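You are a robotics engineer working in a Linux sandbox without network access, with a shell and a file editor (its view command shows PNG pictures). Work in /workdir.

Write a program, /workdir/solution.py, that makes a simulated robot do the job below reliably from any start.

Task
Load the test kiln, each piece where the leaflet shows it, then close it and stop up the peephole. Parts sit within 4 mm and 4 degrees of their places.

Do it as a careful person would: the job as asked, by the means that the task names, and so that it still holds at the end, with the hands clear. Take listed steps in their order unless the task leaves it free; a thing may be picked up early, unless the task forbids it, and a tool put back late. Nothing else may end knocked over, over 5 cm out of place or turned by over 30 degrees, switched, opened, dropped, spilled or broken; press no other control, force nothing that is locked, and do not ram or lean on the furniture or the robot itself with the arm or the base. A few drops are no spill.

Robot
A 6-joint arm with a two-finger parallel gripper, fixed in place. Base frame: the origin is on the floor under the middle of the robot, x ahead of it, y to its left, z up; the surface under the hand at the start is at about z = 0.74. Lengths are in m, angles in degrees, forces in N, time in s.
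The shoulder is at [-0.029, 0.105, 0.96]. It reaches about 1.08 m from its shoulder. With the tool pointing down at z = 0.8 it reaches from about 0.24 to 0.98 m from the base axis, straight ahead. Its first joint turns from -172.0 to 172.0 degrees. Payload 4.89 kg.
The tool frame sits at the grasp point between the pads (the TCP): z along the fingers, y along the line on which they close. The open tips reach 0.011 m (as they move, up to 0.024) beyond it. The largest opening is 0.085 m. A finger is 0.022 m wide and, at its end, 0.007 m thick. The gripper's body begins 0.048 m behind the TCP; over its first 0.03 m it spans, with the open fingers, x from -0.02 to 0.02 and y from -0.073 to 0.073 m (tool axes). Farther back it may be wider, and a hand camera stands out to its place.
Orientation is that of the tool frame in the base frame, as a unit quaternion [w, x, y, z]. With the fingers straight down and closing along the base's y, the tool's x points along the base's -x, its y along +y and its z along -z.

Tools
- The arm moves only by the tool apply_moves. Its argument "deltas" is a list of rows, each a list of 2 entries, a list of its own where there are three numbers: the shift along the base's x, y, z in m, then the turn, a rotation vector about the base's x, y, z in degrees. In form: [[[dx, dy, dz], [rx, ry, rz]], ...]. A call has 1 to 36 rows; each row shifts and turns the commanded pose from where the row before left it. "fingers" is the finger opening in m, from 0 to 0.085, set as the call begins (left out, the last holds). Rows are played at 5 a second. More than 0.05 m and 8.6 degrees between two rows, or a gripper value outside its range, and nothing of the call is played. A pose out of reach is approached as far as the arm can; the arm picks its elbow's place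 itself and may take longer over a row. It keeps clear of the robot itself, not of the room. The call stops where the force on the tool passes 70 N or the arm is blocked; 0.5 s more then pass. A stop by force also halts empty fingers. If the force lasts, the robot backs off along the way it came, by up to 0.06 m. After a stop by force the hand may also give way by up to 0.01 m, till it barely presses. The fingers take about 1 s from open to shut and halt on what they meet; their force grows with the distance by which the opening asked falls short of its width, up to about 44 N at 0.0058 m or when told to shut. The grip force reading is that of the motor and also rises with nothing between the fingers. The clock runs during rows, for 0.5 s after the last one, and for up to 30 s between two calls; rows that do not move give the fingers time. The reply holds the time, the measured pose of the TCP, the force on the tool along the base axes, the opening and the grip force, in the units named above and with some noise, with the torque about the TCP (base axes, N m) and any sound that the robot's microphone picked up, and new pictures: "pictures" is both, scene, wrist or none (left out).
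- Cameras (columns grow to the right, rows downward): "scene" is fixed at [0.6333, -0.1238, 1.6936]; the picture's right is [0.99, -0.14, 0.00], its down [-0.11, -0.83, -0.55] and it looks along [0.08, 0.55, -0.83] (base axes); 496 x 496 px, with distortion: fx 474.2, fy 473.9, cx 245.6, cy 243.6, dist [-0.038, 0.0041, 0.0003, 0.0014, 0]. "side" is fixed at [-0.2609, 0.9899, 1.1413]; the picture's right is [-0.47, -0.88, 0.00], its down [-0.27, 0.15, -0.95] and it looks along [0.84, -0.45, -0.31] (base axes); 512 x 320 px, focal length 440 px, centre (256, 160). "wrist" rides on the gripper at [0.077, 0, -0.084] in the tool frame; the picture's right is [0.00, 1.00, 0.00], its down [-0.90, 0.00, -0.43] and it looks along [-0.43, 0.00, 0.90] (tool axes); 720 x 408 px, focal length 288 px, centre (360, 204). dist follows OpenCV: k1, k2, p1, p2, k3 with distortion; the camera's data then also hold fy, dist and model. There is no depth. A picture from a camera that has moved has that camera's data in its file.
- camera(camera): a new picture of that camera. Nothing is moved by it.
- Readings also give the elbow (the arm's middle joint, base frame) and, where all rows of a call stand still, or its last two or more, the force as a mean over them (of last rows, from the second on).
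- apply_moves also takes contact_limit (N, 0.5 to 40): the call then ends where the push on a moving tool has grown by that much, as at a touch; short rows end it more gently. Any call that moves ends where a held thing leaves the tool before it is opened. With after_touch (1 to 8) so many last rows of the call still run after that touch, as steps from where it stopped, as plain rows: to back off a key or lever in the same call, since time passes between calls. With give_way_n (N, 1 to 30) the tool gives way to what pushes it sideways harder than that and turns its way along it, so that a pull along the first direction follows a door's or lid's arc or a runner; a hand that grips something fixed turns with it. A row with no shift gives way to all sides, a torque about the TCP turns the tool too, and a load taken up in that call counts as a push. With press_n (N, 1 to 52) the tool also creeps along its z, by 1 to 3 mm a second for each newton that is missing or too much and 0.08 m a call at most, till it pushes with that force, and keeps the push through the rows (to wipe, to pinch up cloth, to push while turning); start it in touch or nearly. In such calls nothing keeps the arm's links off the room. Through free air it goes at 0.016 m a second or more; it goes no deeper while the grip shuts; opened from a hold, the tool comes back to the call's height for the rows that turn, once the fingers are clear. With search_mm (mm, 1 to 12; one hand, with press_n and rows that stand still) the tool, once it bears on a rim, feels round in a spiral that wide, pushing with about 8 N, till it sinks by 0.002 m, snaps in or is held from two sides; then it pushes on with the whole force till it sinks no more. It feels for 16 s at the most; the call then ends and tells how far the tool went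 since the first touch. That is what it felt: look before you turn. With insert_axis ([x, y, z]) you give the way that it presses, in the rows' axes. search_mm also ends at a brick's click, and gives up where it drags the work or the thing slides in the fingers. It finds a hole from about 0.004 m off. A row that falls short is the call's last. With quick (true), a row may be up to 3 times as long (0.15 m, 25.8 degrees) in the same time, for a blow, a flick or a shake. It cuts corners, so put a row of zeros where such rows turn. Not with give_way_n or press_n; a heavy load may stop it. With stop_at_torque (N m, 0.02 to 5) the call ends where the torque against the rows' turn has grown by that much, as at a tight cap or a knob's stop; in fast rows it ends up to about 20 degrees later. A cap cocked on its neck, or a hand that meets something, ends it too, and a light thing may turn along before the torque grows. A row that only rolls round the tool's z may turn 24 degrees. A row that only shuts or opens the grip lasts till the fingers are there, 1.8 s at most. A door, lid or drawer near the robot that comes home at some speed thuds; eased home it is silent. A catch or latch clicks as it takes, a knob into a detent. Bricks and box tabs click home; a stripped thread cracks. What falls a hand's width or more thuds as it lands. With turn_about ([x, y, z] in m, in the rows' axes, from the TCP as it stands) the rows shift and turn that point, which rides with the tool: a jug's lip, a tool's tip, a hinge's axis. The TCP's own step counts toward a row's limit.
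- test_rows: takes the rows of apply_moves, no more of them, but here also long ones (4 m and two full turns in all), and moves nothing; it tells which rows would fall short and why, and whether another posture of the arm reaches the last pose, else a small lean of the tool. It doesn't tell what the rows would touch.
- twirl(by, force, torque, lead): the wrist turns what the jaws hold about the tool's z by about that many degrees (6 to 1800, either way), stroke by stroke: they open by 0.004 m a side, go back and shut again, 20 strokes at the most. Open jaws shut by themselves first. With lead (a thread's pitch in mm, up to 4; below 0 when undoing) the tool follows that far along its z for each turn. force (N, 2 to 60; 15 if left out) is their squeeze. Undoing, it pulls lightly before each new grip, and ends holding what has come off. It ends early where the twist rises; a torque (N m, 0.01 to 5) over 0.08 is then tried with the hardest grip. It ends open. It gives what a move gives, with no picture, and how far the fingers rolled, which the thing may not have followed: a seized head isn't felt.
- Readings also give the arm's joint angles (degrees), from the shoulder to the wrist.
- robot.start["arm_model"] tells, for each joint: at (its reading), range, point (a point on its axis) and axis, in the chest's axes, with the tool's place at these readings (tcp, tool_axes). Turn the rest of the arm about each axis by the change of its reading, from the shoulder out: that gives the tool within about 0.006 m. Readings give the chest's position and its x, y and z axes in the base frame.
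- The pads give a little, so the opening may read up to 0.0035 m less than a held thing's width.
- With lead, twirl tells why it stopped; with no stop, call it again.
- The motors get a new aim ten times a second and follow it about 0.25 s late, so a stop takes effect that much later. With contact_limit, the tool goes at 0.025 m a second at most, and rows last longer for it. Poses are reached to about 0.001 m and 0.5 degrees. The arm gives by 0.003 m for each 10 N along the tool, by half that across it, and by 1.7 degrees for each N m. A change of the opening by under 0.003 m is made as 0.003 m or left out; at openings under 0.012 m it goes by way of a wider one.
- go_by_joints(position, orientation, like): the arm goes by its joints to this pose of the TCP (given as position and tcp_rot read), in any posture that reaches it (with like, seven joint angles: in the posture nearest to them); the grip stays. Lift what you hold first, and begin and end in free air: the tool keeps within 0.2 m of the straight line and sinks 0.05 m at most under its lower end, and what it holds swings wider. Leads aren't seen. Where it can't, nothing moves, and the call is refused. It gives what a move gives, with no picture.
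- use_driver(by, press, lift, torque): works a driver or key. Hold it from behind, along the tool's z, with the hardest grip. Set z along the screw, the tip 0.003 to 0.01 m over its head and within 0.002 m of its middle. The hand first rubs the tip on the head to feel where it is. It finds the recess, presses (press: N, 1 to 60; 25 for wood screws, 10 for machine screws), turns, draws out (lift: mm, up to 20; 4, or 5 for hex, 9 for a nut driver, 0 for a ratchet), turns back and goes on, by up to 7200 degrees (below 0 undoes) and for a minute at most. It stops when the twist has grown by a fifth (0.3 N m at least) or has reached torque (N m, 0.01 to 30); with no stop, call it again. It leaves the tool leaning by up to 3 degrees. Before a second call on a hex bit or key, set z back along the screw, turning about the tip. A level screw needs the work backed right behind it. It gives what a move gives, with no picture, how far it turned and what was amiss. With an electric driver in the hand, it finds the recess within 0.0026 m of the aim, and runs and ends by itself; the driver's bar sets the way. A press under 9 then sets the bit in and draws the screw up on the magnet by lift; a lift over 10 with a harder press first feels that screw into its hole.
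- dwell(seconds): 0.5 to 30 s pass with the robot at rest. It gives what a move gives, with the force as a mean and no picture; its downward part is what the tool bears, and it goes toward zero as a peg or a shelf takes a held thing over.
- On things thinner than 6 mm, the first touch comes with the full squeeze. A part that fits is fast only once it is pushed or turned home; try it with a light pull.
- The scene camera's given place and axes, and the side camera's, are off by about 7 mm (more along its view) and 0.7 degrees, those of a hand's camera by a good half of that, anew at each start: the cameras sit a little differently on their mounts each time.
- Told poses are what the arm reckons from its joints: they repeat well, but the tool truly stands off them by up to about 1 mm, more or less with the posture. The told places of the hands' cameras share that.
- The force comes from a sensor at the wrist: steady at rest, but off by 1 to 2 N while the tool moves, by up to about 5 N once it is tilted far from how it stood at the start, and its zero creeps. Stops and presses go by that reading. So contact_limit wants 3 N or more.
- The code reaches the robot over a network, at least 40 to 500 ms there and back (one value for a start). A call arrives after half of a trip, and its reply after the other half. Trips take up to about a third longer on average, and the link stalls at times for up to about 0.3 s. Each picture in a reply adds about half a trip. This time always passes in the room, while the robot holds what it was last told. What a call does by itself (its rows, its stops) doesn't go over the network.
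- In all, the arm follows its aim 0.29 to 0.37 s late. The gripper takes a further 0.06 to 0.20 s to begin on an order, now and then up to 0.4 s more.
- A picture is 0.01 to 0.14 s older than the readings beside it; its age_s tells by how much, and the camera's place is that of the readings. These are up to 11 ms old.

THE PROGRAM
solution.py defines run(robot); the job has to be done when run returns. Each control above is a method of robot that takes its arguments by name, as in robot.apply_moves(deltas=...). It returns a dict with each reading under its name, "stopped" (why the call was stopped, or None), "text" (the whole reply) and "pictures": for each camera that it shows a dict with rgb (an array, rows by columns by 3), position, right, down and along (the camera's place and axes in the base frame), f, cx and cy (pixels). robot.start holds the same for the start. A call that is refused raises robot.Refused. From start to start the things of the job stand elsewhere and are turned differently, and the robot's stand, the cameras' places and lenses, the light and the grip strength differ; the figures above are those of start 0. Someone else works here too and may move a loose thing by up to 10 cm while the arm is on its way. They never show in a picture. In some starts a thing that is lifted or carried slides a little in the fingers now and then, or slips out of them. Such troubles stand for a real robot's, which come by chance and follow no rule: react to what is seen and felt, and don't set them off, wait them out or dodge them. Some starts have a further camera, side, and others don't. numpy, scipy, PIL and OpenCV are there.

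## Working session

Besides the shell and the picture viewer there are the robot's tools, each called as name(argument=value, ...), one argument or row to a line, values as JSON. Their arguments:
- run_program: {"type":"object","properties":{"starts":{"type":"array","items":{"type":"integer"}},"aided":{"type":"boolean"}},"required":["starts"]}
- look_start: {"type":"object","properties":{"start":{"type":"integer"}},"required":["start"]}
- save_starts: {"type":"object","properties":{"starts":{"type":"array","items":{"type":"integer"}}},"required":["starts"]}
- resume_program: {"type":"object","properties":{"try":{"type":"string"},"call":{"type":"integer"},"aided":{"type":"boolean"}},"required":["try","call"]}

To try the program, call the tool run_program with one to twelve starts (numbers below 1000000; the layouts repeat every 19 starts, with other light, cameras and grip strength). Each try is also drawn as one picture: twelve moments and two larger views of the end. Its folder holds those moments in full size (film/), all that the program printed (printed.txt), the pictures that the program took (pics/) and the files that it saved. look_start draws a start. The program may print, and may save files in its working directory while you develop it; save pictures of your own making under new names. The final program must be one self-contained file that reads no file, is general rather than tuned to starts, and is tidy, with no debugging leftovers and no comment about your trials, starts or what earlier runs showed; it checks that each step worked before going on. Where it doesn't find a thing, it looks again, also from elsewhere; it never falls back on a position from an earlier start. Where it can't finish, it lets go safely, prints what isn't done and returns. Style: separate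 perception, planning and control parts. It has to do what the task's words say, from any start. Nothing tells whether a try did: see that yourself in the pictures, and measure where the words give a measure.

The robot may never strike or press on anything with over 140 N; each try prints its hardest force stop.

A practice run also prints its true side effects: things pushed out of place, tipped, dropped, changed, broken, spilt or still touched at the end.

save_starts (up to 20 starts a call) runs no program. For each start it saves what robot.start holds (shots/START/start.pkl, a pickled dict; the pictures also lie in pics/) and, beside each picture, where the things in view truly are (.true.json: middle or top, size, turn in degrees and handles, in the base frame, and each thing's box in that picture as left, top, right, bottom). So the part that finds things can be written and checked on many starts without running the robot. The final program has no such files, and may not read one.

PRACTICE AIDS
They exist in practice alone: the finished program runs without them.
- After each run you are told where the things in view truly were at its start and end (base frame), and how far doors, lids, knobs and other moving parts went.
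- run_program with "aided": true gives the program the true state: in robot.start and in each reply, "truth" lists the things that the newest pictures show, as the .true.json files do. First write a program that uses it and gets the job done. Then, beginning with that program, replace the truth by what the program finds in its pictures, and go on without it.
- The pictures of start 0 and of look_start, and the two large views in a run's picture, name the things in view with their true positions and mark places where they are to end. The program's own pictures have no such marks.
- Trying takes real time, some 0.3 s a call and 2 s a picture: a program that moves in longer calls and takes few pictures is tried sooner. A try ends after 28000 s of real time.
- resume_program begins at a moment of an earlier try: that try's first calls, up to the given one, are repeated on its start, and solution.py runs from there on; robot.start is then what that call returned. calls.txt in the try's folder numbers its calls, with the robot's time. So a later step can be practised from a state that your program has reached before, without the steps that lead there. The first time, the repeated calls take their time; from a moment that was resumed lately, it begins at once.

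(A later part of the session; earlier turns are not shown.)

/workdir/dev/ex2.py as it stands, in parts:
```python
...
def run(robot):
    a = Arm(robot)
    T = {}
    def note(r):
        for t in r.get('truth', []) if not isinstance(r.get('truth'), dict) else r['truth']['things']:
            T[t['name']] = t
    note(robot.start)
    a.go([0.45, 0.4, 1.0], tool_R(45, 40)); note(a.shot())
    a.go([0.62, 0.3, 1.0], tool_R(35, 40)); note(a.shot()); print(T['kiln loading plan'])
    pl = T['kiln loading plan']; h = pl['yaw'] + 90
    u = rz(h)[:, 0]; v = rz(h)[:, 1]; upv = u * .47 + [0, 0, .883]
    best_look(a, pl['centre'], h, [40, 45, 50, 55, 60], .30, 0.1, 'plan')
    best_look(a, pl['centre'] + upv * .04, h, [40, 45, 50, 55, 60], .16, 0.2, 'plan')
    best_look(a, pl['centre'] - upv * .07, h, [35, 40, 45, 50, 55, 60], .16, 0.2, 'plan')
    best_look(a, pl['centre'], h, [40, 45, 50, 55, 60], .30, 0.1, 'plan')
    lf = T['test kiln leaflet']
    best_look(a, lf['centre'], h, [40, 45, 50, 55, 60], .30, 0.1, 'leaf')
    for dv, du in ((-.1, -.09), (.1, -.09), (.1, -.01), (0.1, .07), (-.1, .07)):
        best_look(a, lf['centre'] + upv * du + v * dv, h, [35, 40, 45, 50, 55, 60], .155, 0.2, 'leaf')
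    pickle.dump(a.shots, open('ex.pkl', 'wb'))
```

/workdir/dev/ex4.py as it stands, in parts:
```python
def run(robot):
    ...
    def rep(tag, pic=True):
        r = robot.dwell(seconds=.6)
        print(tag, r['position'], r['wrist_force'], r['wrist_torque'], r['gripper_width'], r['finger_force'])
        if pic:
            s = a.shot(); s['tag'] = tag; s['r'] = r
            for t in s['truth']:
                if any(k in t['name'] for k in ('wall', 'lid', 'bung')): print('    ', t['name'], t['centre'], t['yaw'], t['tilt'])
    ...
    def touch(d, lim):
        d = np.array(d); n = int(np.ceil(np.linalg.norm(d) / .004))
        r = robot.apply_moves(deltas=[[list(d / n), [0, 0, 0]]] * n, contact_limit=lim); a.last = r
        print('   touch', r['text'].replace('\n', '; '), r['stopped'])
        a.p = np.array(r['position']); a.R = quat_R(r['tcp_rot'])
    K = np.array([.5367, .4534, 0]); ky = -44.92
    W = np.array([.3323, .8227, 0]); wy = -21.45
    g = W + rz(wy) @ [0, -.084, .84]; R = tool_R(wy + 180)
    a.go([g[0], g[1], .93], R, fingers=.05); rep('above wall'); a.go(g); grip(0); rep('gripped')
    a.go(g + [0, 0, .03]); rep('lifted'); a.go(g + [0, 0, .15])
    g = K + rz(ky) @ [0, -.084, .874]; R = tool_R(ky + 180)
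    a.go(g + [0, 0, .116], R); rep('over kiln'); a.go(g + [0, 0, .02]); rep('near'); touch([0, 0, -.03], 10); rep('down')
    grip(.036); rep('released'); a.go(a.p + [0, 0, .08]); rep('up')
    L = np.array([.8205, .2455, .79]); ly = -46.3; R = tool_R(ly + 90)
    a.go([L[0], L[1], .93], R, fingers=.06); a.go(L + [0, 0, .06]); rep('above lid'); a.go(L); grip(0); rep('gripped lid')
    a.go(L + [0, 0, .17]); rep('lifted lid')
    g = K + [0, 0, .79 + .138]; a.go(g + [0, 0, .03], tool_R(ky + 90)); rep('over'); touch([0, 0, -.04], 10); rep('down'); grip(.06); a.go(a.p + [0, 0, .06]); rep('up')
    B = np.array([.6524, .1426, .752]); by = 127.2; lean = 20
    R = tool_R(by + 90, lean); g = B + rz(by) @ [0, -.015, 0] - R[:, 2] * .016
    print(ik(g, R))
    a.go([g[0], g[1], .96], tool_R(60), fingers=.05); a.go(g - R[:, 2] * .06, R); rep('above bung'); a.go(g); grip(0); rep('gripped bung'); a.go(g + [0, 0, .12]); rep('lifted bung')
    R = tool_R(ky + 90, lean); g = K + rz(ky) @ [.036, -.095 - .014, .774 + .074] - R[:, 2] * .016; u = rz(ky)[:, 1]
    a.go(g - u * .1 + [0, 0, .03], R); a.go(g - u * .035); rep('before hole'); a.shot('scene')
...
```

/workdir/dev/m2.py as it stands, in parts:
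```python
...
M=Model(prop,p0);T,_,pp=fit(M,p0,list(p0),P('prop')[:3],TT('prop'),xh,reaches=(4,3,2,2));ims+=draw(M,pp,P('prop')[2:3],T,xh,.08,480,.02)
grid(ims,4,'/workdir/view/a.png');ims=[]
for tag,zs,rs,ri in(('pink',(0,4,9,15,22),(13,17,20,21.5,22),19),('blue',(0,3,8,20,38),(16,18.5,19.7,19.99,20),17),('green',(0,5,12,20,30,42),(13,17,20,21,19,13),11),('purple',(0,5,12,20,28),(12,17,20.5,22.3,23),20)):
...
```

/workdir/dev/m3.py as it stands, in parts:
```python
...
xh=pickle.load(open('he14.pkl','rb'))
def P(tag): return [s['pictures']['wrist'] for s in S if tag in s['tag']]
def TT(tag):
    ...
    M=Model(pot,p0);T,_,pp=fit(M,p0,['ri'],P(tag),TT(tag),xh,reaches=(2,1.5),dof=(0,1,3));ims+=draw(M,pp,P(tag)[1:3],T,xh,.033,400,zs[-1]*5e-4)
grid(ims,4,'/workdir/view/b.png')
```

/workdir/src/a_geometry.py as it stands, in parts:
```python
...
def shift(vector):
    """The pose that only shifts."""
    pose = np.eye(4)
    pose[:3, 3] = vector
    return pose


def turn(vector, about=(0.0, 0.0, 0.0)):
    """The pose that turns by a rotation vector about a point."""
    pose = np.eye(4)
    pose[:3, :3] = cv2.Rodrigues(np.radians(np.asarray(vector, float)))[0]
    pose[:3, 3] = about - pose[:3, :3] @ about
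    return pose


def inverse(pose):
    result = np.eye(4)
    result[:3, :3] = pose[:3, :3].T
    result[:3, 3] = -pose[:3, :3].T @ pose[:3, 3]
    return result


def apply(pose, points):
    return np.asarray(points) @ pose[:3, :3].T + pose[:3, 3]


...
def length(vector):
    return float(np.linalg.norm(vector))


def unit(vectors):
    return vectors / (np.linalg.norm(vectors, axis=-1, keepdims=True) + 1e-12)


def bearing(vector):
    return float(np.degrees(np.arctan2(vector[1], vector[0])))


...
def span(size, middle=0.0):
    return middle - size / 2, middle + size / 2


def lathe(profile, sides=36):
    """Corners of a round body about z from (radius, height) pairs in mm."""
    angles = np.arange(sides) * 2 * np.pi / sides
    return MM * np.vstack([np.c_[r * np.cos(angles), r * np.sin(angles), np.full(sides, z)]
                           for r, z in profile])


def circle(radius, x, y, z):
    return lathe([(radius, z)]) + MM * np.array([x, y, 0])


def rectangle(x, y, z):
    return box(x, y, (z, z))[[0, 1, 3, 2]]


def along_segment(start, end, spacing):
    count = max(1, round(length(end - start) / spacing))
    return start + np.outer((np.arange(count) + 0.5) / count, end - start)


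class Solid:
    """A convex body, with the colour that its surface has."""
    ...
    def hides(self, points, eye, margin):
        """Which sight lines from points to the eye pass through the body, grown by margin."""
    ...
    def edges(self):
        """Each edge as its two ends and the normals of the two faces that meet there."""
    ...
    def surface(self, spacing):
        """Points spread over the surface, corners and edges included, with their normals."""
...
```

```bash
cd /workdir && cat > src/b_catalogue.py <<'EOF'
# ======================================================================================
# Catalogue: the shapes of the things and of the hand, and what the leaflet asks for
# ======================================================================================

TABLE_Z = 0.74
BODY_EDGE, PAINT_EDGE, PEN_LINE = range(3)


class Shape:
    """A kind of thing, standing on z = 0 of its own frame.

    `markings` are (closed outline, face normal, kind of edge); `bulk` is a coarse stand-in for
    the solids; `symmetry` is the least turn about z that leaves it the same (0: it is round).
    """

    def __init__(self, name, solids, markings=(), bulk=None, symmetry=360, spacing=2 * MM):
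        self.name, self.solids, self.symmetry = name, solids, symmetry
        self.bulk = bulk or solids
        self.corners = np.vstack([solid.corners for solid in solids])
        self.height = self.corners[:, 2].max()
        self.middle = (self.corners.min(axis=0) + self.corners.max(axis=0)) / 2
        self.radius = np.linalg.norm(self.corners[:, :2], axis=1).max()
        self.edges = self._sample_edges(markings, spacing)
        self.skin = self._sample_skin(2 * spacing)
        self.shell = np.vstack([solid.surface(3 * spacing)[0] for solid in self.bulk])

    def _exposed(self, points, solid):
        others = [other.distance(points) for other in self.solids if other is not solid]
        return np.min(others, axis=0) > 0.3 * MM if others else np.ones(len(points), bool)

    def _sample_edges(self, markings, spacing):
        """Rows of point, direction, the two face normals and the kind of edge."""
        def rows(start, end, first, second, kind):
            return [(*point, *unit(end - start), *first, *second, kind)
                    for point in along_segment(start, end, spacing)]

        found = []
        for solid in self.solids:
            own = np.array([row for edge in solid.edges() for row in rows(*edge, BODY_EDGE)])
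            found.append(own[self._exposed(own[:, :3], solid)])
        for outline, normal, kind in markings:
            for start, end in zip(outline, np.roll(outline, -1, axis=0)):
                found.append(np.array(rows(start, end, normal, normal, kind)))
        return np.vstack(found)

    def _sample_skin(self, spacing):
        """For each colour, the surface points that have it and their normals."""
        skin = {}
        for solid in self.solids:
            if solid.colour:
                points, normals = solid.surface(spacing)
                own = np.c_[points, normals][self._exposed(points, solid)]
                skin[solid.colour] = np.vstack([skin.get(solid.colour, own[:0]), own])
        return skin


def pot(name, colour, profile, mouth):
    radius, height = max(r for r, _ in profile), profile[-1][1]
    return Shape(name, [Solid(lathe(profile), colour)], [(circle(mouth, 0, 0, height), Z, PAINT_EDGE)],
                 bulk=[Solid(lathe([(radius, 0), (radius, height)], 16))], symmetry=0, spacing=3 * MM)


def peg(profile, x, z, sides=36):
    """A round body along y from (radius, y) pairs in mm."""
    return lathe(profile, sides)[:, [0, 2, 1]] + MM * np.array([x, 0, z])


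def sheet(name, width):
    """A standing card that leans back from its foot, which runs along x."""
    return Shape(name, [Solid(apply(turn(-28 * X), box(span(width), (0, 2), (0, 300))), "pale")],
                 spacing=10 * MM)


LEDGE, FLOOR = 35, 43
PEEPHOLE = MM * np.array([36, -95, 74])
DISH_PROFILE = [(14, 0), (17.5, 3), (20, 7), (21.6, 13), (22, 22)]

KILN = Shape(
    "kiln base",
    [Solid(box(span(196), span(196), (0, 21))),
     Solid(box(span(190), span(190), (21, LEDGE)), "pale"),
     Solid(np.vstack([box(span(144), span(144), (LEDGE, 39)), rectangle(span(136), span(136), FLOOR)]))],
    [(circle(16.4, x, 0, FLOOR + 0.4), Z, PEN_LINE) for x in (-31, 31)]
    + [(rectangle(span(120.7), span(17.7, y), FLOOR + 0.4), Z, PEN_LINE) for y in (-50, 50)],
    spacing=4 * MM)
FRONT_ARROW = MM * np.array([0, -106, 2])

PINK_DISH = pot("pink dish", "pink", DISH_PROFILE, 19)
YELLOW_DISH = pot("yellow dish", "yellow", DISH_PROFILE, 19)
CUP = pot("blue cup", "blue", [(16, 0), (18.7, 3), (20, 8), (20, 38)], 17)
VASE = pot("green vase", "green",
           [(14, 0), (17.5, 4), (20, 10), (21, 18), (19.8, 28), (17, 36), (14, 42)], 11)
BOWL = pot("purple bowl", "purple", [(14, 0), (17.5, 4), (20.5, 10), (22.5, 18), (23, 28)], 20)
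PROP = Shape("prop", [Solid(box(span(120), span(18), (0, 38)), "rust")], symmetry=180, spacing=3 * MM)
SHELF = Shape("shelf", [Solid(box(span(52), span(124), (0, 8)), "pale")],
              [(circle(21, 0, y, 8.4), Z, PAINT_EDGE) for y in (-33, 33)], symmetry=180, spacing=3 * MM)
CONE_PACK = Shape(
    "cone pack",
    [Solid(box(span(41.6), span(17.8), (0, 12)))]
    + [Solid(box(span(8, x), span(8), (12, 36), (span(2.5, x), span(2.5))), "rust") for x in (-13, 0, 13)],
    bulk=[Solid(box(span(42), span(18), (0, 12))),
          Solid(box(span(34), span(8), (12, 36), (span(29), span(3))))],
    symmetry=180, spacing=1.5 * MM)
WALL = Shape(
    "wall section",
    [Solid(box(span(190), span(22, y), (0, 110)), "pale") for y in (-84, 84)]
    + [Solid(box(span(22, x), span(146), (0, 110)), "pale") for x in (-84, 84)]
    + [Solid(box(span(30, x), span(24), (82, 97)), "black") for x in (-110, 110)],
    [(peg([(8, -95)], 36, 74), -Y, PAINT_EDGE)], spacing=5 * MM)
LID = Shape(
    "lid",
    [Solid(box(span(190), span(190), (7, 25))),
     Solid(lathe([(10.4, 25), (10.4, 35)])),
     Solid(lathe([(15.7, 35), (15.7, 50), (14.5, 52)]), "black")],
    bulk=[Solid(box(span(190), span(190), (0, 25))), Solid(lathe([(16, 25), (16, 52)], 16))],
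    symmetry=90, spacing=3 * MM)
BUNG = Shape(
    "bung",
    [Solid(box(span(23.6), (-24.8, -0.5), (0, 23.6)), "rust"),
     Solid(peg([(7, -0.5), (7, 22), (5, 25)], 0, 12), "rust")],
    bulk=[Solid(box(span(24), (-25, -0.5), (0, 24))), Solid(peg([(7, -0.5), (7, 25)], 0, 12, 8))],
    spacing=1.5 * MM)
LEAFLET, PLAN_CARD = sheet("leaflet", 420), sheet("loading plan", 200)

# The leaflet's steps in their order, with the places (mm) of its loading plan.
# The kiln's frame has x to the right and y to the back, away from the red arrow.
TIER = FLOOR + 38
STEPS = [(shape, shift(MM * np.array(place))) for shape, place in [
    (PINK_DISH, (-31, 0, FLOOR)), (YELLOW_DISH, (31, 0, FLOOR)),
    (PROP, (0, 50.5, FLOOR)), (PROP, (0, -50.5, FLOOR)),
    (SHELF, (-35, 0, TIER)), (SHELF, (35, 0, TIER)),
    (VASE, (35, 33, TIER + 8)), (CUP, (-35, 33, TIER + 8)),
    (CONE_PACK, (35, -33, TIER + 8)), (BOWL, (-35, -33, TIER + 8)),
    (WALL, (0, 0, LEDGE)), (LID, (0, 0, LEDGE + 110 - 7)),
    (BUNG, (36, -94.5, LEDGE + 74 - 12))]]

WIDEST_OPENING = 0.085
CAMERA_AT = np.array([0.077, 0.0, -0.084])
CAMERA_ALONG = unit(np.array([-0.43, 0.0, 0.903]))


def finger_reach(opening):
    """How far the fingertips stand beyond the TCP; they swing forward as they close."""
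    return np.sqrt(0.0572 ** 2 - (opening / 2 - 0.0049) ** 2) - 0.032


@functools.cache
def fingers(opening_mm):
    """The solids of both fingers and their linkage, in the tool frame."""
    inner, tip = opening_mm / 2, finger_reach(opening_mm * MM) / MM

    def slab(half_width, outline):
        return MM * np.array([(x, y, z) for x in (-half_width, half_width) for y, z in outline])

    parts = [slab(11, [(inner, tip), (inner + 7.5, tip), (inner + 7.5, tip - 38), (inner, tip - 38)]),
             slab(8, [(inner + 7, tip - 6), (inner + 15, tip - 22), (inner + 15, tip - 38),
                      (inner + 7, tip - 38)]),
             slab(14, [(inner + 1, tip - 38), (inner + 17, tip - 34), (inner + 33, tip - 47),
                       (inner + 33, tip - 57), (inner + 1, tip - 52)]),
             slab(20, [(inner + 1, tip - 46), (inner + 31, tip - 52), (inner / 2 + 52, -76),
                       (36, -92), (6, -80)])]
    return [Solid(part * (1, side, 1)) for part in parts for side in (1, -1)]


@functools.cache
def hand_points(opening_mm):
    """Points all over the hand, its camera and the wrist, in the tool frame."""
    camera = apply(shift(CAMERA_AT) @ turn(-25.5 * Y), box(span(34), span(50), (-32, 4)))
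    body = [lathe([(39, -190), (39, -90), (32, -62)], 12), lathe([(60, -300), (60, -190)], 12),
            box((0, 80), span(30), (-135, -110)), camera]
    return np.vstack([solid.surface(6 * MM if i < 4 else 10 * MM)[0]
                      for i, solid in enumerate(fingers(opening_mm))]
                     + [Solid(part).surface(18 * MM)[0] for part in body])


EOF
cat > src/c_view.py <<'EOF'
# ======================================================================================
# Perception
# ======================================================================================

class Thing:
    """A shape at a pose."""

    def __init__(self, shape, pose):
        self.shape, self.pose = shape, pose

    @property
    def middle(self):
        return apply(self.pose, self.shape.middle)


def sample(image, pixels):
    """The image's values at (column, row) places, interpolated."""
    flat = (np.reshape(pixels, (-1, 2)) - 0.5).astype(np.float32)
    width = 1024
    padded = np.zeros((len(flat) // width + 1, width, 2), np.float32)
    padded.reshape(-1, 2)[:len(flat)] = flat
    values = cv2.remap(image, padded, None, cv2.INTER_LINEAR, borderMode=cv2.BORDER_REPLICATE)
    return values.reshape(-1, *image.shape[2:])[:len(flat)].reshape(*pixels.shape[:-1], *image.shape[2:])


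class Lens:
    """What is learnt about a camera: how it sits on its mount, and how grey looks to it."""

    def __init__(self):
        self.mount = np.eye(4)
        self.grey = np.ones(3)


class View:
    """One picture with its camera; for the hand's camera also the tool's pose and opening."""

    def __init__(self, picture, lens, tool=None, opening=None):
        rgb = np.asarray(picture["rgb"])
        self.focal = np.array([picture["f"], picture.get("fy", picture["f"])])
        self.centre = np.array([picture["cx"], picture["cy"]])
        if picture.get("dist") is not None:
            matrix = np.vstack([np.c_[np.diag(self.focal), self.centre - 0.5], Z])
            rgb = cv2.undistort(rgb, matrix, np.asarray(picture["dist"], float))
        self.image = cv2.GaussianBlur(rgb.astype(np.float32), (0, 0), 0.7)
        self.size = np.array(rgb.shape[1::-1])
        self.told = shift(picture["position"])
        self.told[:3, :3] = Rotation.from_matrix(
            np.c_[picture["right"], picture["down"], picture["along"]]).as_matrix()
        self.lens, self.tool = lens, tool
        self.fingers = [] if tool is None else fingers(round(opening / MM))

    @property
    def camera(self):
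        return self.told @ self.lens.mount

    @property
    def eye(self):
        return self.camera[:3, 3]

    def project(self, points):
        local = apply(inverse(self.camera), points)
        return local[..., :2] / np.maximum(local[..., 2:], 1e-3) * self.focal + self.centre

    def on_level(self, pixels, z):
        """Where the sight lines of pixels meet the level z (very far away if they don't)."""
        flat = (np.asarray(pixels, float) - self.centre) / self.focal
        rays = np.concatenate([flat, np.ones_like(flat[..., :1])], axis=-1) @ self.camera[:3, :3].T
        return self.eye + rays * (z - self.eye[2]) / np.minimum(rays[..., 2:], -1e-3)

    def pixel_size(self, point):
        return max(apply(inverse(self.camera), point)[2], 0.03) / self.focal[0]

    def frames(self, pixels, border=3):
        return ((pixels > border) & (pixels < self.size - border)).all(axis=-1)

    def shows(self, points, others=()):
        """Which points lie in the picture, hidden neither by the fingers nor by other things."""
        seen = self.frames(self.project(points))
        blockers = [(self.tool, self.fingers, 1.2 * MM)] if self.fingers else []
        blockers += [(other.pose, other.shape.bulk, -0.8 * MM) for other in others]
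        for pose, solids, margin in blockers:
            back = inverse(pose)
            local, eye = apply(back, points), apply(back, self.eye)
            for solid in solids:
                seen[seen] = ~solid.hides(local[seen], eye, margin)
        return seen

    @functools.cached_property
    def edge_maps(self):
        """How clear an edge runs through each pixel (0 to 1), for eight directions."""
        scale = self.image.mean(axis=2, keepdims=True) + 25
        across = cv2.Sobel(self.image, cv2.CV_32F, 1, 0) / 4 / scale
        down = cv2.Sobel(self.image, cv2.CV_32F, 0, 1) / 4 / scale
        xx, xy, yy = (across * across).sum(axis=2), (across * down).sum(axis=2), (down * down).sum(axis=2)
        strength = np.sqrt(xx + yy)
        clarity = strength / (strength + 0.12)
        direction = 0.5 * np.arctan2(2 * xy, xx - yy)
        return np.stack([cv2.GaussianBlur(clarity * np.cos(direction - k * np.pi / 8) ** 8, (0, 0), 0.8)
                         for k in range(8)])


class Outline:
    """The edges of a thing that a view should show, as points with their normals in the picture."""

    def __init__(self, thing, view, others=(), most=None):
        rows = thing.shape.edges
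        eye = apply(inverse(thing.pose), view.eye)
        sight = unit(eye - rows[:, :3])
        first, second = (sight * rows[:, 6:9]).sum(axis=1), (sight * rows[:, 9:12]).sum(axis=1)
        sharp = ((rows[:, 6:9] * rows[:, 9:12]).sum(axis=1) < 0.6) | (rows[:, 12] != BODY_EDGE)
        wanted = ((first > 0) != (second > 0)) | (sharp & (first > 0.12) & (second > 0.12))
        rows = rows[wanted & (np.abs((sight * rows[:, 3:6]).sum(axis=1)) < 0.93)]
        if most and len(rows) > most:
            rows = rows[np.linspace(0, len(rows) - 1, most).astype(int)]
        if len(thing.shape.solids) > 1:
            for solid in thing.shape.solids:
                rows = rows[~solid.hides(rows[:, :3], eye, -0.3 * MM)]
        whole = max(len(rows), 1)
        rows = rows[view.shows(apply(thing.pose, rows[:, :3]), others)]
        self.view, self.share = view, len(rows) / whole
        self.local, self.kinds = rows[:, :3], rows[:, 12]
        self.pixels = view.project(apply(thing.pose, self.local))
        ahead = view.project(apply(thing.pose, self.local + 0.1 * MM * rows[:, 3:6]))
        self.normals = unit(ahead - self.pixels)[:, ::-1] * (-1, 1)

    def match(self, reach):
        """Find the picture's edge near each point: its offset in pixels and its clarity (0 to 1)."""
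        steps = np.arange(-np.ceil(reach) - 2.5, np.ceil(reach) + 2.6, 0.5)
        across = self.pixels[:, None] + steps[:, None] * self.normals[:, None]
        beside = self.normals[:, None, ::-1] * (-1, 1)
        profile = sum(sample(self.view.image, across + side * beside) for side in (-1, 0, 1)) / 3
        step = np.linalg.norm(profile[:, 6:-2] - profile[:, 2:-6], axis=2)
        dip = 2 * ((profile[:, 8:] + profile[:, :-8]) / 2 - profile[:, 4:-4]).mean(axis=2).clip(0)
        strength = np.where(self.kinds[:, None] == PEN_LINE, dip, step)
        strength /= profile.mean(axis=(1, 2))[:, None] + 25
        before, here, after = strength[:, :-2], strength[:, 1:-1], strength[:, 2:]
        clarity = np.where((here >= before) & (here > after), here ** 2 / (here ** 2 + 0.07 ** 2), 0)
        offsets = steps[5:-5] + 0.25 * (before - after) / np.minimum(before - 2 * here + after, -1e-9)
        merit = clarity * np.sqrt(here) * np.exp(-0.5 * (steps[5:-5] / reach) ** 2)
        best = np.arange(len(merit)), merit.argmax(axis=1)
        return np.where(clarity[best] > 0, offsets[best], 0), clarity[best]

    def misfit(self, pose):
        """How far the points move along their normals if the thing is at this pose."""
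        return ((self.view.project(apply(pose, self.local)) - self.pixels) * self.normals).sum(axis=1)


def nudge(steps):
    """A small pose from three shifts in mm and three turns in degrees."""
    return shift(steps[:3] * MM) @ turn(steps[3:])


def solve_step(outlines, reach, misfits, amounts, spreads):
    """One robust least-squares step that brings outlines onto the edges of their pictures.

    `misfits(amounts)` gives the outlines' moves; `spreads` tell how far each amount may stray.
    """
    offsets, clarity = np.concatenate([outline.match(reach) for outline in outlines], axis=1)
    now = misfits(amounts)
    slopes = np.stack([(misfits(amounts + 0.01 * axis) - now) / 0.01 for axis in np.eye(len(amounts))], 1)
    stiffness = np.diag(2.0 / np.square(spreads))
    change = np.zeros(len(amounts))
    for scale in (reach, reach / 2, reach / 4, reach / 4):
        weights = clarity / (1 + ((offsets - now - slopes @ change) / max(scale, 0.4)) ** 2)
        weighted = slopes.T * weights
        change = np.linalg.solve(weighted @ slopes + stiffness,
                                 weighted @ (offsets - now) - stiffness @ amounts)
    return amounts + change


STANDING = np.array([30, 30, 0.5, 0.01, 0.01, 30])


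def refine(thing, views, others=(), spreads=STANDING, axes=None, reaches=(4, 3, 2, 1.5)):
    """Fit a thing to the edges in the views; `spreads` (mm, degrees) hold along the given axes."""
    pivot = (thing.pose @ shift(thing.shape.middle)) if axes is None else axes

    def pose_for(amounts):
        return pivot @ nudge(amounts) @ inverse(pivot) @ thing.pose

    amounts = np.zeros(6)
    for reach in reaches:
        outlines = [Outline(Thing(thing.shape, pose_for(amounts)), view, others) for view in views]
        outlines = [outline for outline in outlines if len(outline.local) > 5]
        if outlines:
            amounts = solve_step(
                outlines, reach,
                lambda tried: np.concatenate([o.misfit(pose_for(tried)) for o in outlines]),
                amounts, spreads)
    return Thing(thing.shape, pose_for(amounts))


def edge_support(thing, view, others=()):
    """The share of a thing's expected edges that the picture has, and the share in view at all."""
    outline = Outline(thing, view, others)
    if len(outline.local) < 10:
        return 0.0, 0.0
    offsets, clarity = outline.match(1.5)
    return float(np.mean(clarity * np.exp(-0.5 * (offsets / 0.9) ** 2))), outline.share


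def calibrate(kiln, views, others=()):
    """Fit the kiln base and the hand camera's seat on its mount together; gives the base."""
    lens = views[0].lens
    spreads = np.array([100, 100, 3, 0.01, 0.01, 30, 5, 5, 5, 0.8, 0.8, 0.8])

    def settle(amounts):
        lens.mount = nudge(amounts[6:])
        return kiln.pose @ nudge(amounts[:6])

    def misfits(amounts):
        pose = settle(amounts)
        return np.concatenate([outline.misfit(pose) for outline in outlines])

    amounts = np.zeros(12)
    for reach in (10, 8, 6, 4, 3, 2, 1.5):
        base = Thing(KILN, settle(amounts))
        outlines = [Outline(base, view, others) for view in views]
        outlines = [outline for outline in outlines if outline.share > 0.3]
        amounts = solve_step(outlines, reach, misfits, amounts, spreads)
    return Thing(KILN, settle(amounts))


def standing_at(x, y, yaw, z=TABLE_Z):
    return shift((x, y, z)) @ turn(yaw * Z)


def bright_squares(view, count=4):
    """Guesses at the kiln base: evenly bright squares of its size in darker surroundings."""
    cell, half = 0.006, 200
    axis = np.arange(-half, half + 1) * cell
    grid = np.stack([*np.meshgrid(axis, axis), np.full((len(axis),) * 2, LEDGE * MM)], axis=-1)
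    light = np.log(view.image.mean(axis=2) + 20)
    guesses = []
    for yaw in range(0, 90, 6):
        points = apply(standing_at(0, 0, yaw), grid)
        pixels = view.project(points)
        flat = sample(light, pixels)
        core, near, wide = (cv2.blur(flat, (size, size)) for size in (27, 35, 43))
        ring = (wide * 43 ** 2 - near * 35 ** 2) / (43 ** 2 - 35 ** 2)
        merit = core - ring - 0.7 * np.sqrt(np.abs(cv2.blur(flat ** 2, (27, 27)) - core ** 2))
        distance = np.linalg.norm(points[..., :2], axis=-1)
        merit[~view.frames(pixels, 10) | (distance > 1.1) | (distance < 0.3)] = -1
        peaks = (merit >= cv2.dilate(merit, np.ones((21, 21)))) & (merit > 0.1)
        guesses += [(value, *point[:2], yaw) for value, point in zip(merit[peaks], points[peaks])]
    kept = []
    for _, x, y, yaw in sorted(guesses, reverse=True):
        if all(length(other.pose[:2, 3] - (x, y)) > 0.08 for other in kept):
            kept.append(Thing(KILN, standing_at(x, y, yaw)))
    return kept[:count]


def face_front(kiln, views):
    """Turn the square base by quarter turns until its red arrow marks the front."""
    def merit(pose):
        spots = apply(pose, FRONT_ARROW + MM * np.array([(0, 0, 0), (3, 2, 0), (-3, 2, 0)]))
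        redness = [0.0]
        for view in views:
            if view.shows(spots, [Thing(KILN, pose)]).all():
                red, green, blue = (sample(view.image, view.project(spots)) / view.lens.grey).T + 0.05
                redness.append(np.median(np.log(2 * red / (green + blue))))
        marks = np.mean([edge_support(Thing(KILN, pose), view)[0] for view in views])
        return np.mean(sorted(redness)[-3:]) + 3 * marks + 0.3 * pose[:2, 1] @ unit(pose[:2, 3])

    return Thing(KILN, max((kiln.pose @ turn(yaw * Z) for yaw in (0, 90, 180, 270)), key=merit))


EOF
cat > dev/lib.py <<'EOF'
import glob, pickle, json, sys, time
for _f in sorted(glob.glob('/workdir/src/*.py')): exec(compile(open(_f).read(), _f, 'exec'))
def quat_pose(r):
    q=r['tcp_rot'];T=shift(r['position']);T[:3,:3]=Rotation.from_quat([q[1],q[2],q[3],q[0]]).as_matrix();return T
def grid(ims,n,f):
    ims=list(ims)
    while len(ims)%n: ims.append(ims[0]*0)
    cv2.imwrite(f,np.vstack([np.hstack(ims[j:j+n]) for j in range(0,len(ims),n)])[...,::-1].clip(0,255).astype(np.uint8))
def overlay(view,things,others=(),k=1,col=(0,255,255)):
    im=cv2.resize(view.image.clip(0,255).astype(np.uint8),None,fx=k,fy=k,interpolation=cv2.INTER_CUBIC)
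    for t in things:
        for p in Outline(t,view,[o for o in others if o is not t]).pixels: cv2.circle(im,tuple(((p*k-.5)*16).astype(int)),9,col,-1,cv2.LINE_AA,4)
    return im
def zoom(view,thing,others=(),size=240,scale=1.5,label=''):
    c=view.project(thing.middle);k=size/2/(scale*max(thing.shape.radius,thing.shape.height/2)/view.pixel_size(thing.middle))
    M=np.array([[-k,0,size/2+k*(c[0]-.5)],[0,-k,size/2+k*(c[1]-.5)]]);im=cv2.warpAffine(view.image.clip(0,255).astype(np.uint8),M,(size,size),flags=cv2.INTER_CUBIC)
    for q in Outline(thing,view,others).pixels: cv2.circle(im,tuple(((M@[q[0]-.5,q[1]-.5,1])*16).astype(int)),10,(0,255,255),-1,cv2.LINE_AA,4)
    cv2.putText(im,label,(3,14),0,.45,(255,255,0),1);return im
EOF
cat > dev/t1.py <<'EOF'
exec(open('/workdir/dev/lib.py').read())
ims=[];B={}
for i in range(19):
    s=pickle.load(open(f'/workdir/shots/{i}/start.pkl','rb'));v=View(s['pictures']['scene'],Lens());t=time.time()
    c=[refine(g,[v]) for g in bright_squares(v)];sc=[edge_support(g,v)[0] for g in c]
    k=c[0];B[i]=k.pose
    print(i,np.round(sc,2),k.pose[:2,3].round(3),round(bearing(k.pose[:,0])),round(bearing(k.pose[:,3])),round(time.time()-t,2));ims.append(zoom(v,k,size=200,label=str(i)))
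grid(ims,10,'/workdir/view/a.png')
S=pickle.load(open('/workdir/runs/006_start14/ex.pkl','rb'));L=Lens();L.mount=nudge(np.array([-0.19,-1.04,1.66,-0.28,0.21,0.13]));ims=[]
def hand(v):
    im=v.image.copy()
    for so in v.fingers: cv2.polylines(im,[cv2.convexHull(v.project(apply(v.tool,so.corners)).astype(np.int32))],True,(0,255,255),1)
    return (im[200:]/255)**.6*255
for s in S:
    if s['tag'] in('above wall','gripped','above lid'): ims.append(hand(View(s['pictures']['wrist'],L,quat_pose(s['r']),s['r']['gripper_width'])))
s=pickle.load(open(f'/workdir/shots/14/start.pkl','rb'));ims.append(hand(View(s['pictures']['wrist'],L,quat_pose(s),s['gripper_width'])))
grid(ims,2,'/workdir/view/b.png');print(len(hand_points(50)))
EOF
python3 dev/t1.py
```

```text
0 [0.32 0.19 0.17 0.28] [0.658 0.537] 40 39 0.34
1 [0.48 0.2  0.18 0.23] [0.605 0.59 ] 45 44 0.28
2 [0.45 0.15 0.14 0.18] [0.652 0.557] 45 41 0.3
3 [0.59 0.07 0.14 0.23] [0.599 0.58 ] 45 44 0.28
4 [0.5  0.21 0.18 0.21] [0.675 0.511] 45 37 0.28
5 [0.55 0.3  0.17 0.21] [0.54  0.534] 45 45 0.28
6 [0.48 0.17 0.23 0.21] [0.642 0.601] 45 43 0.27
7 [0.37 0.19 0.13 0.11] [0.455 0.529] 45 49 0.28
8 [0.58 0.16 0.17 0.12] [0.645 0.555] 45 41 0.29
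9 [0.49 0.16 0.18 0.26] [0.579 0.601] 46 46 0.29
10 [0.48 0.31 0.33 0.32] [0.543 0.503] 45 43 0.29
11 [0.78 0.21 0.13 0.26] [ 0.522 -0.473] 45 -42 0.26
12 [0.56 0.16 0.15 0.2 ] [0.611 0.441] 45 36 0.27
13 [0.6  0.25 0.17 0.13] [0.635 0.486] 45 37 0.27
14 [0.56 0.15 0.16 0.17] [0.542 0.434] 45 39 0.27
15 [0.44 0.31 0.26 0.17] [0.661 0.523] 47 38 0.27
16 [0.49 0.29 0.17 0.2 ] [0.776 0.468] 44 31 0.28
17 [0.53 0.23 0.13 0.17] [0.648 0.491] 45 37 0.28
18 [0.37 0.47 0.27 0.24] [-0.324 -0.923] 67 -109 0.3Traceback (most recent call last):
  File "/workdir/dev/t1.py", line 15, in <module>
    if s['tag'] in('above wall','gripped','above lid'): ims.append(hand(View(s['pictures']['wrist'],L,quat_pose(s['r']),s['r']['gripper_width'])))
       ~^^^^^^^
KeyError: 'tag'
```

View /workdir/view/a.png

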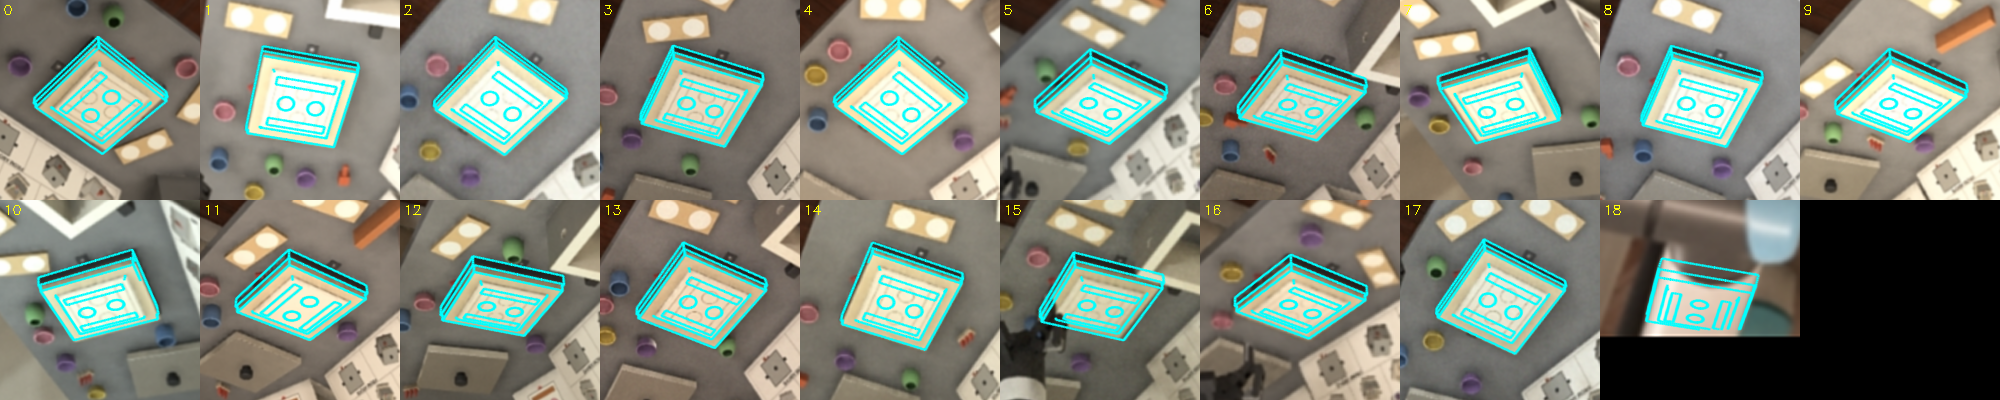

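View /workdir/view/b.png

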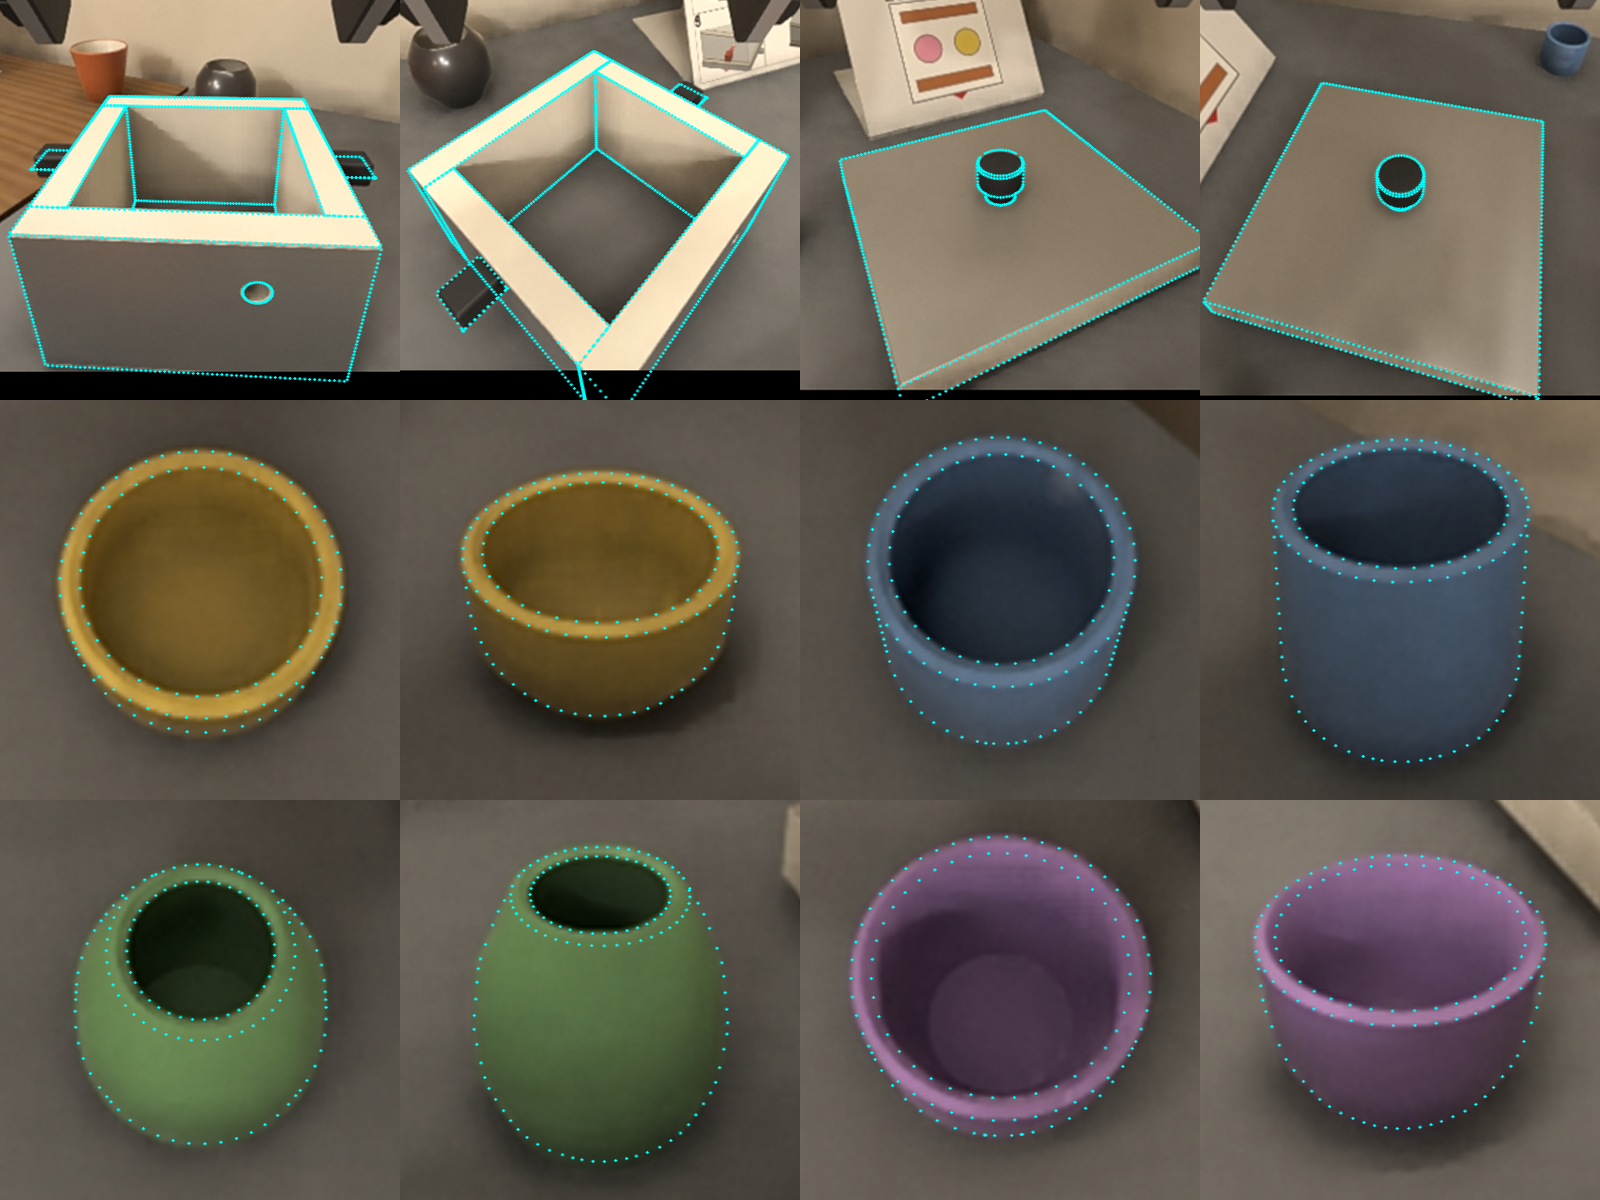

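```bash
cd /workdir && sed -i "s/if s\['tag'\] in/if s.get('tag') in/" dev/t1.py && python3 - <<'EOF'
s=open('/workdir/src/c_view.py').read()
s=s.replace('''def bright_squares(view, count=4):
    """Guesses at the kiln base: evenly bright squares of its size in darker surroundings."""''','''def guess_kiln(view, hand):
    """Guesses at the kiln base, best first: evenly bright squares of its size, in darker
    surroundings, on the side of the robot where the hand is."""''')
s=s.replace('''        merit[~view.frames(pixels, 10) | (distance > 1.1) | (distance < 0.3)] = -1
''','''        behind = unit(points[..., :2]) @ unit(hand[:2]) < 0
        merit[~view.frames(pixels, 10) | (distance > 1.1) | (distance < 0.3) | behind] = -1
''')
s=s.replace('''    for _, x, y, yaw in sorted(guesses, reverse=True):
        if all(length(other.pose[:2, 3] - (x, y)) > 0.08 for other in kept):
            kept.append(Thing(KILN, standing_at(x, y, yaw)))
    return kept[:count]
''','''    for value, x, y, yaw in sorted(guesses, reverse=True):
        if len(kept) < 4 and all(length(other.pose[:2, 3] - (x, y)) > 0.08 for _, other in kept):
            fitted = [refine(Thing(KILN, standing_at(x, y, yaw + more)), [view]) for more in (0, 90)]
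            supports = [edge_support(kiln, view)[0] for kiln in fitted]
            kept.append((value * max(supports), fitted[np.argmax(supports)]))
    return [kiln for _, kiln in sorted(kept, key=lambda entry: -entry[0])]
''')
open('/workdir/src/c_view.py','w').write(s)
s=open('/workdir/dev/t1.py').read()
s=s.replace("c=[refine(g,[v]) for g in bright_squares(v)]","c=guess_kiln(v,np.array(s['position']))")
open('/workdir/dev/t1.py','w').write(s)
EOF
python3 dev/t1.py | tail -8
```

```text
12 [0.73 0.25 0.16 0.15] [0.611 0.442] 135 36 0.49
13 [0.76 0.25 0.18 0.13] [0.635 0.487] 135 37 0.49
14 [0.76 0.23 0.15 0.17] [0.543 0.434] 135 39 0.51
15 [0.57 0.32 0.26 0.24] [0.658 0.519] 137 38 0.5
16 [0.55 0.29 0.24 0.19] [0.775 0.467] 133 31 0.49
17 [0.71 0.25 0.17 0.15] [0.648 0.491] 135 37 0.48
18 [0.64 0.16 0.24 0.18] [0.579 0.555] 135 44 0.49
1073
```

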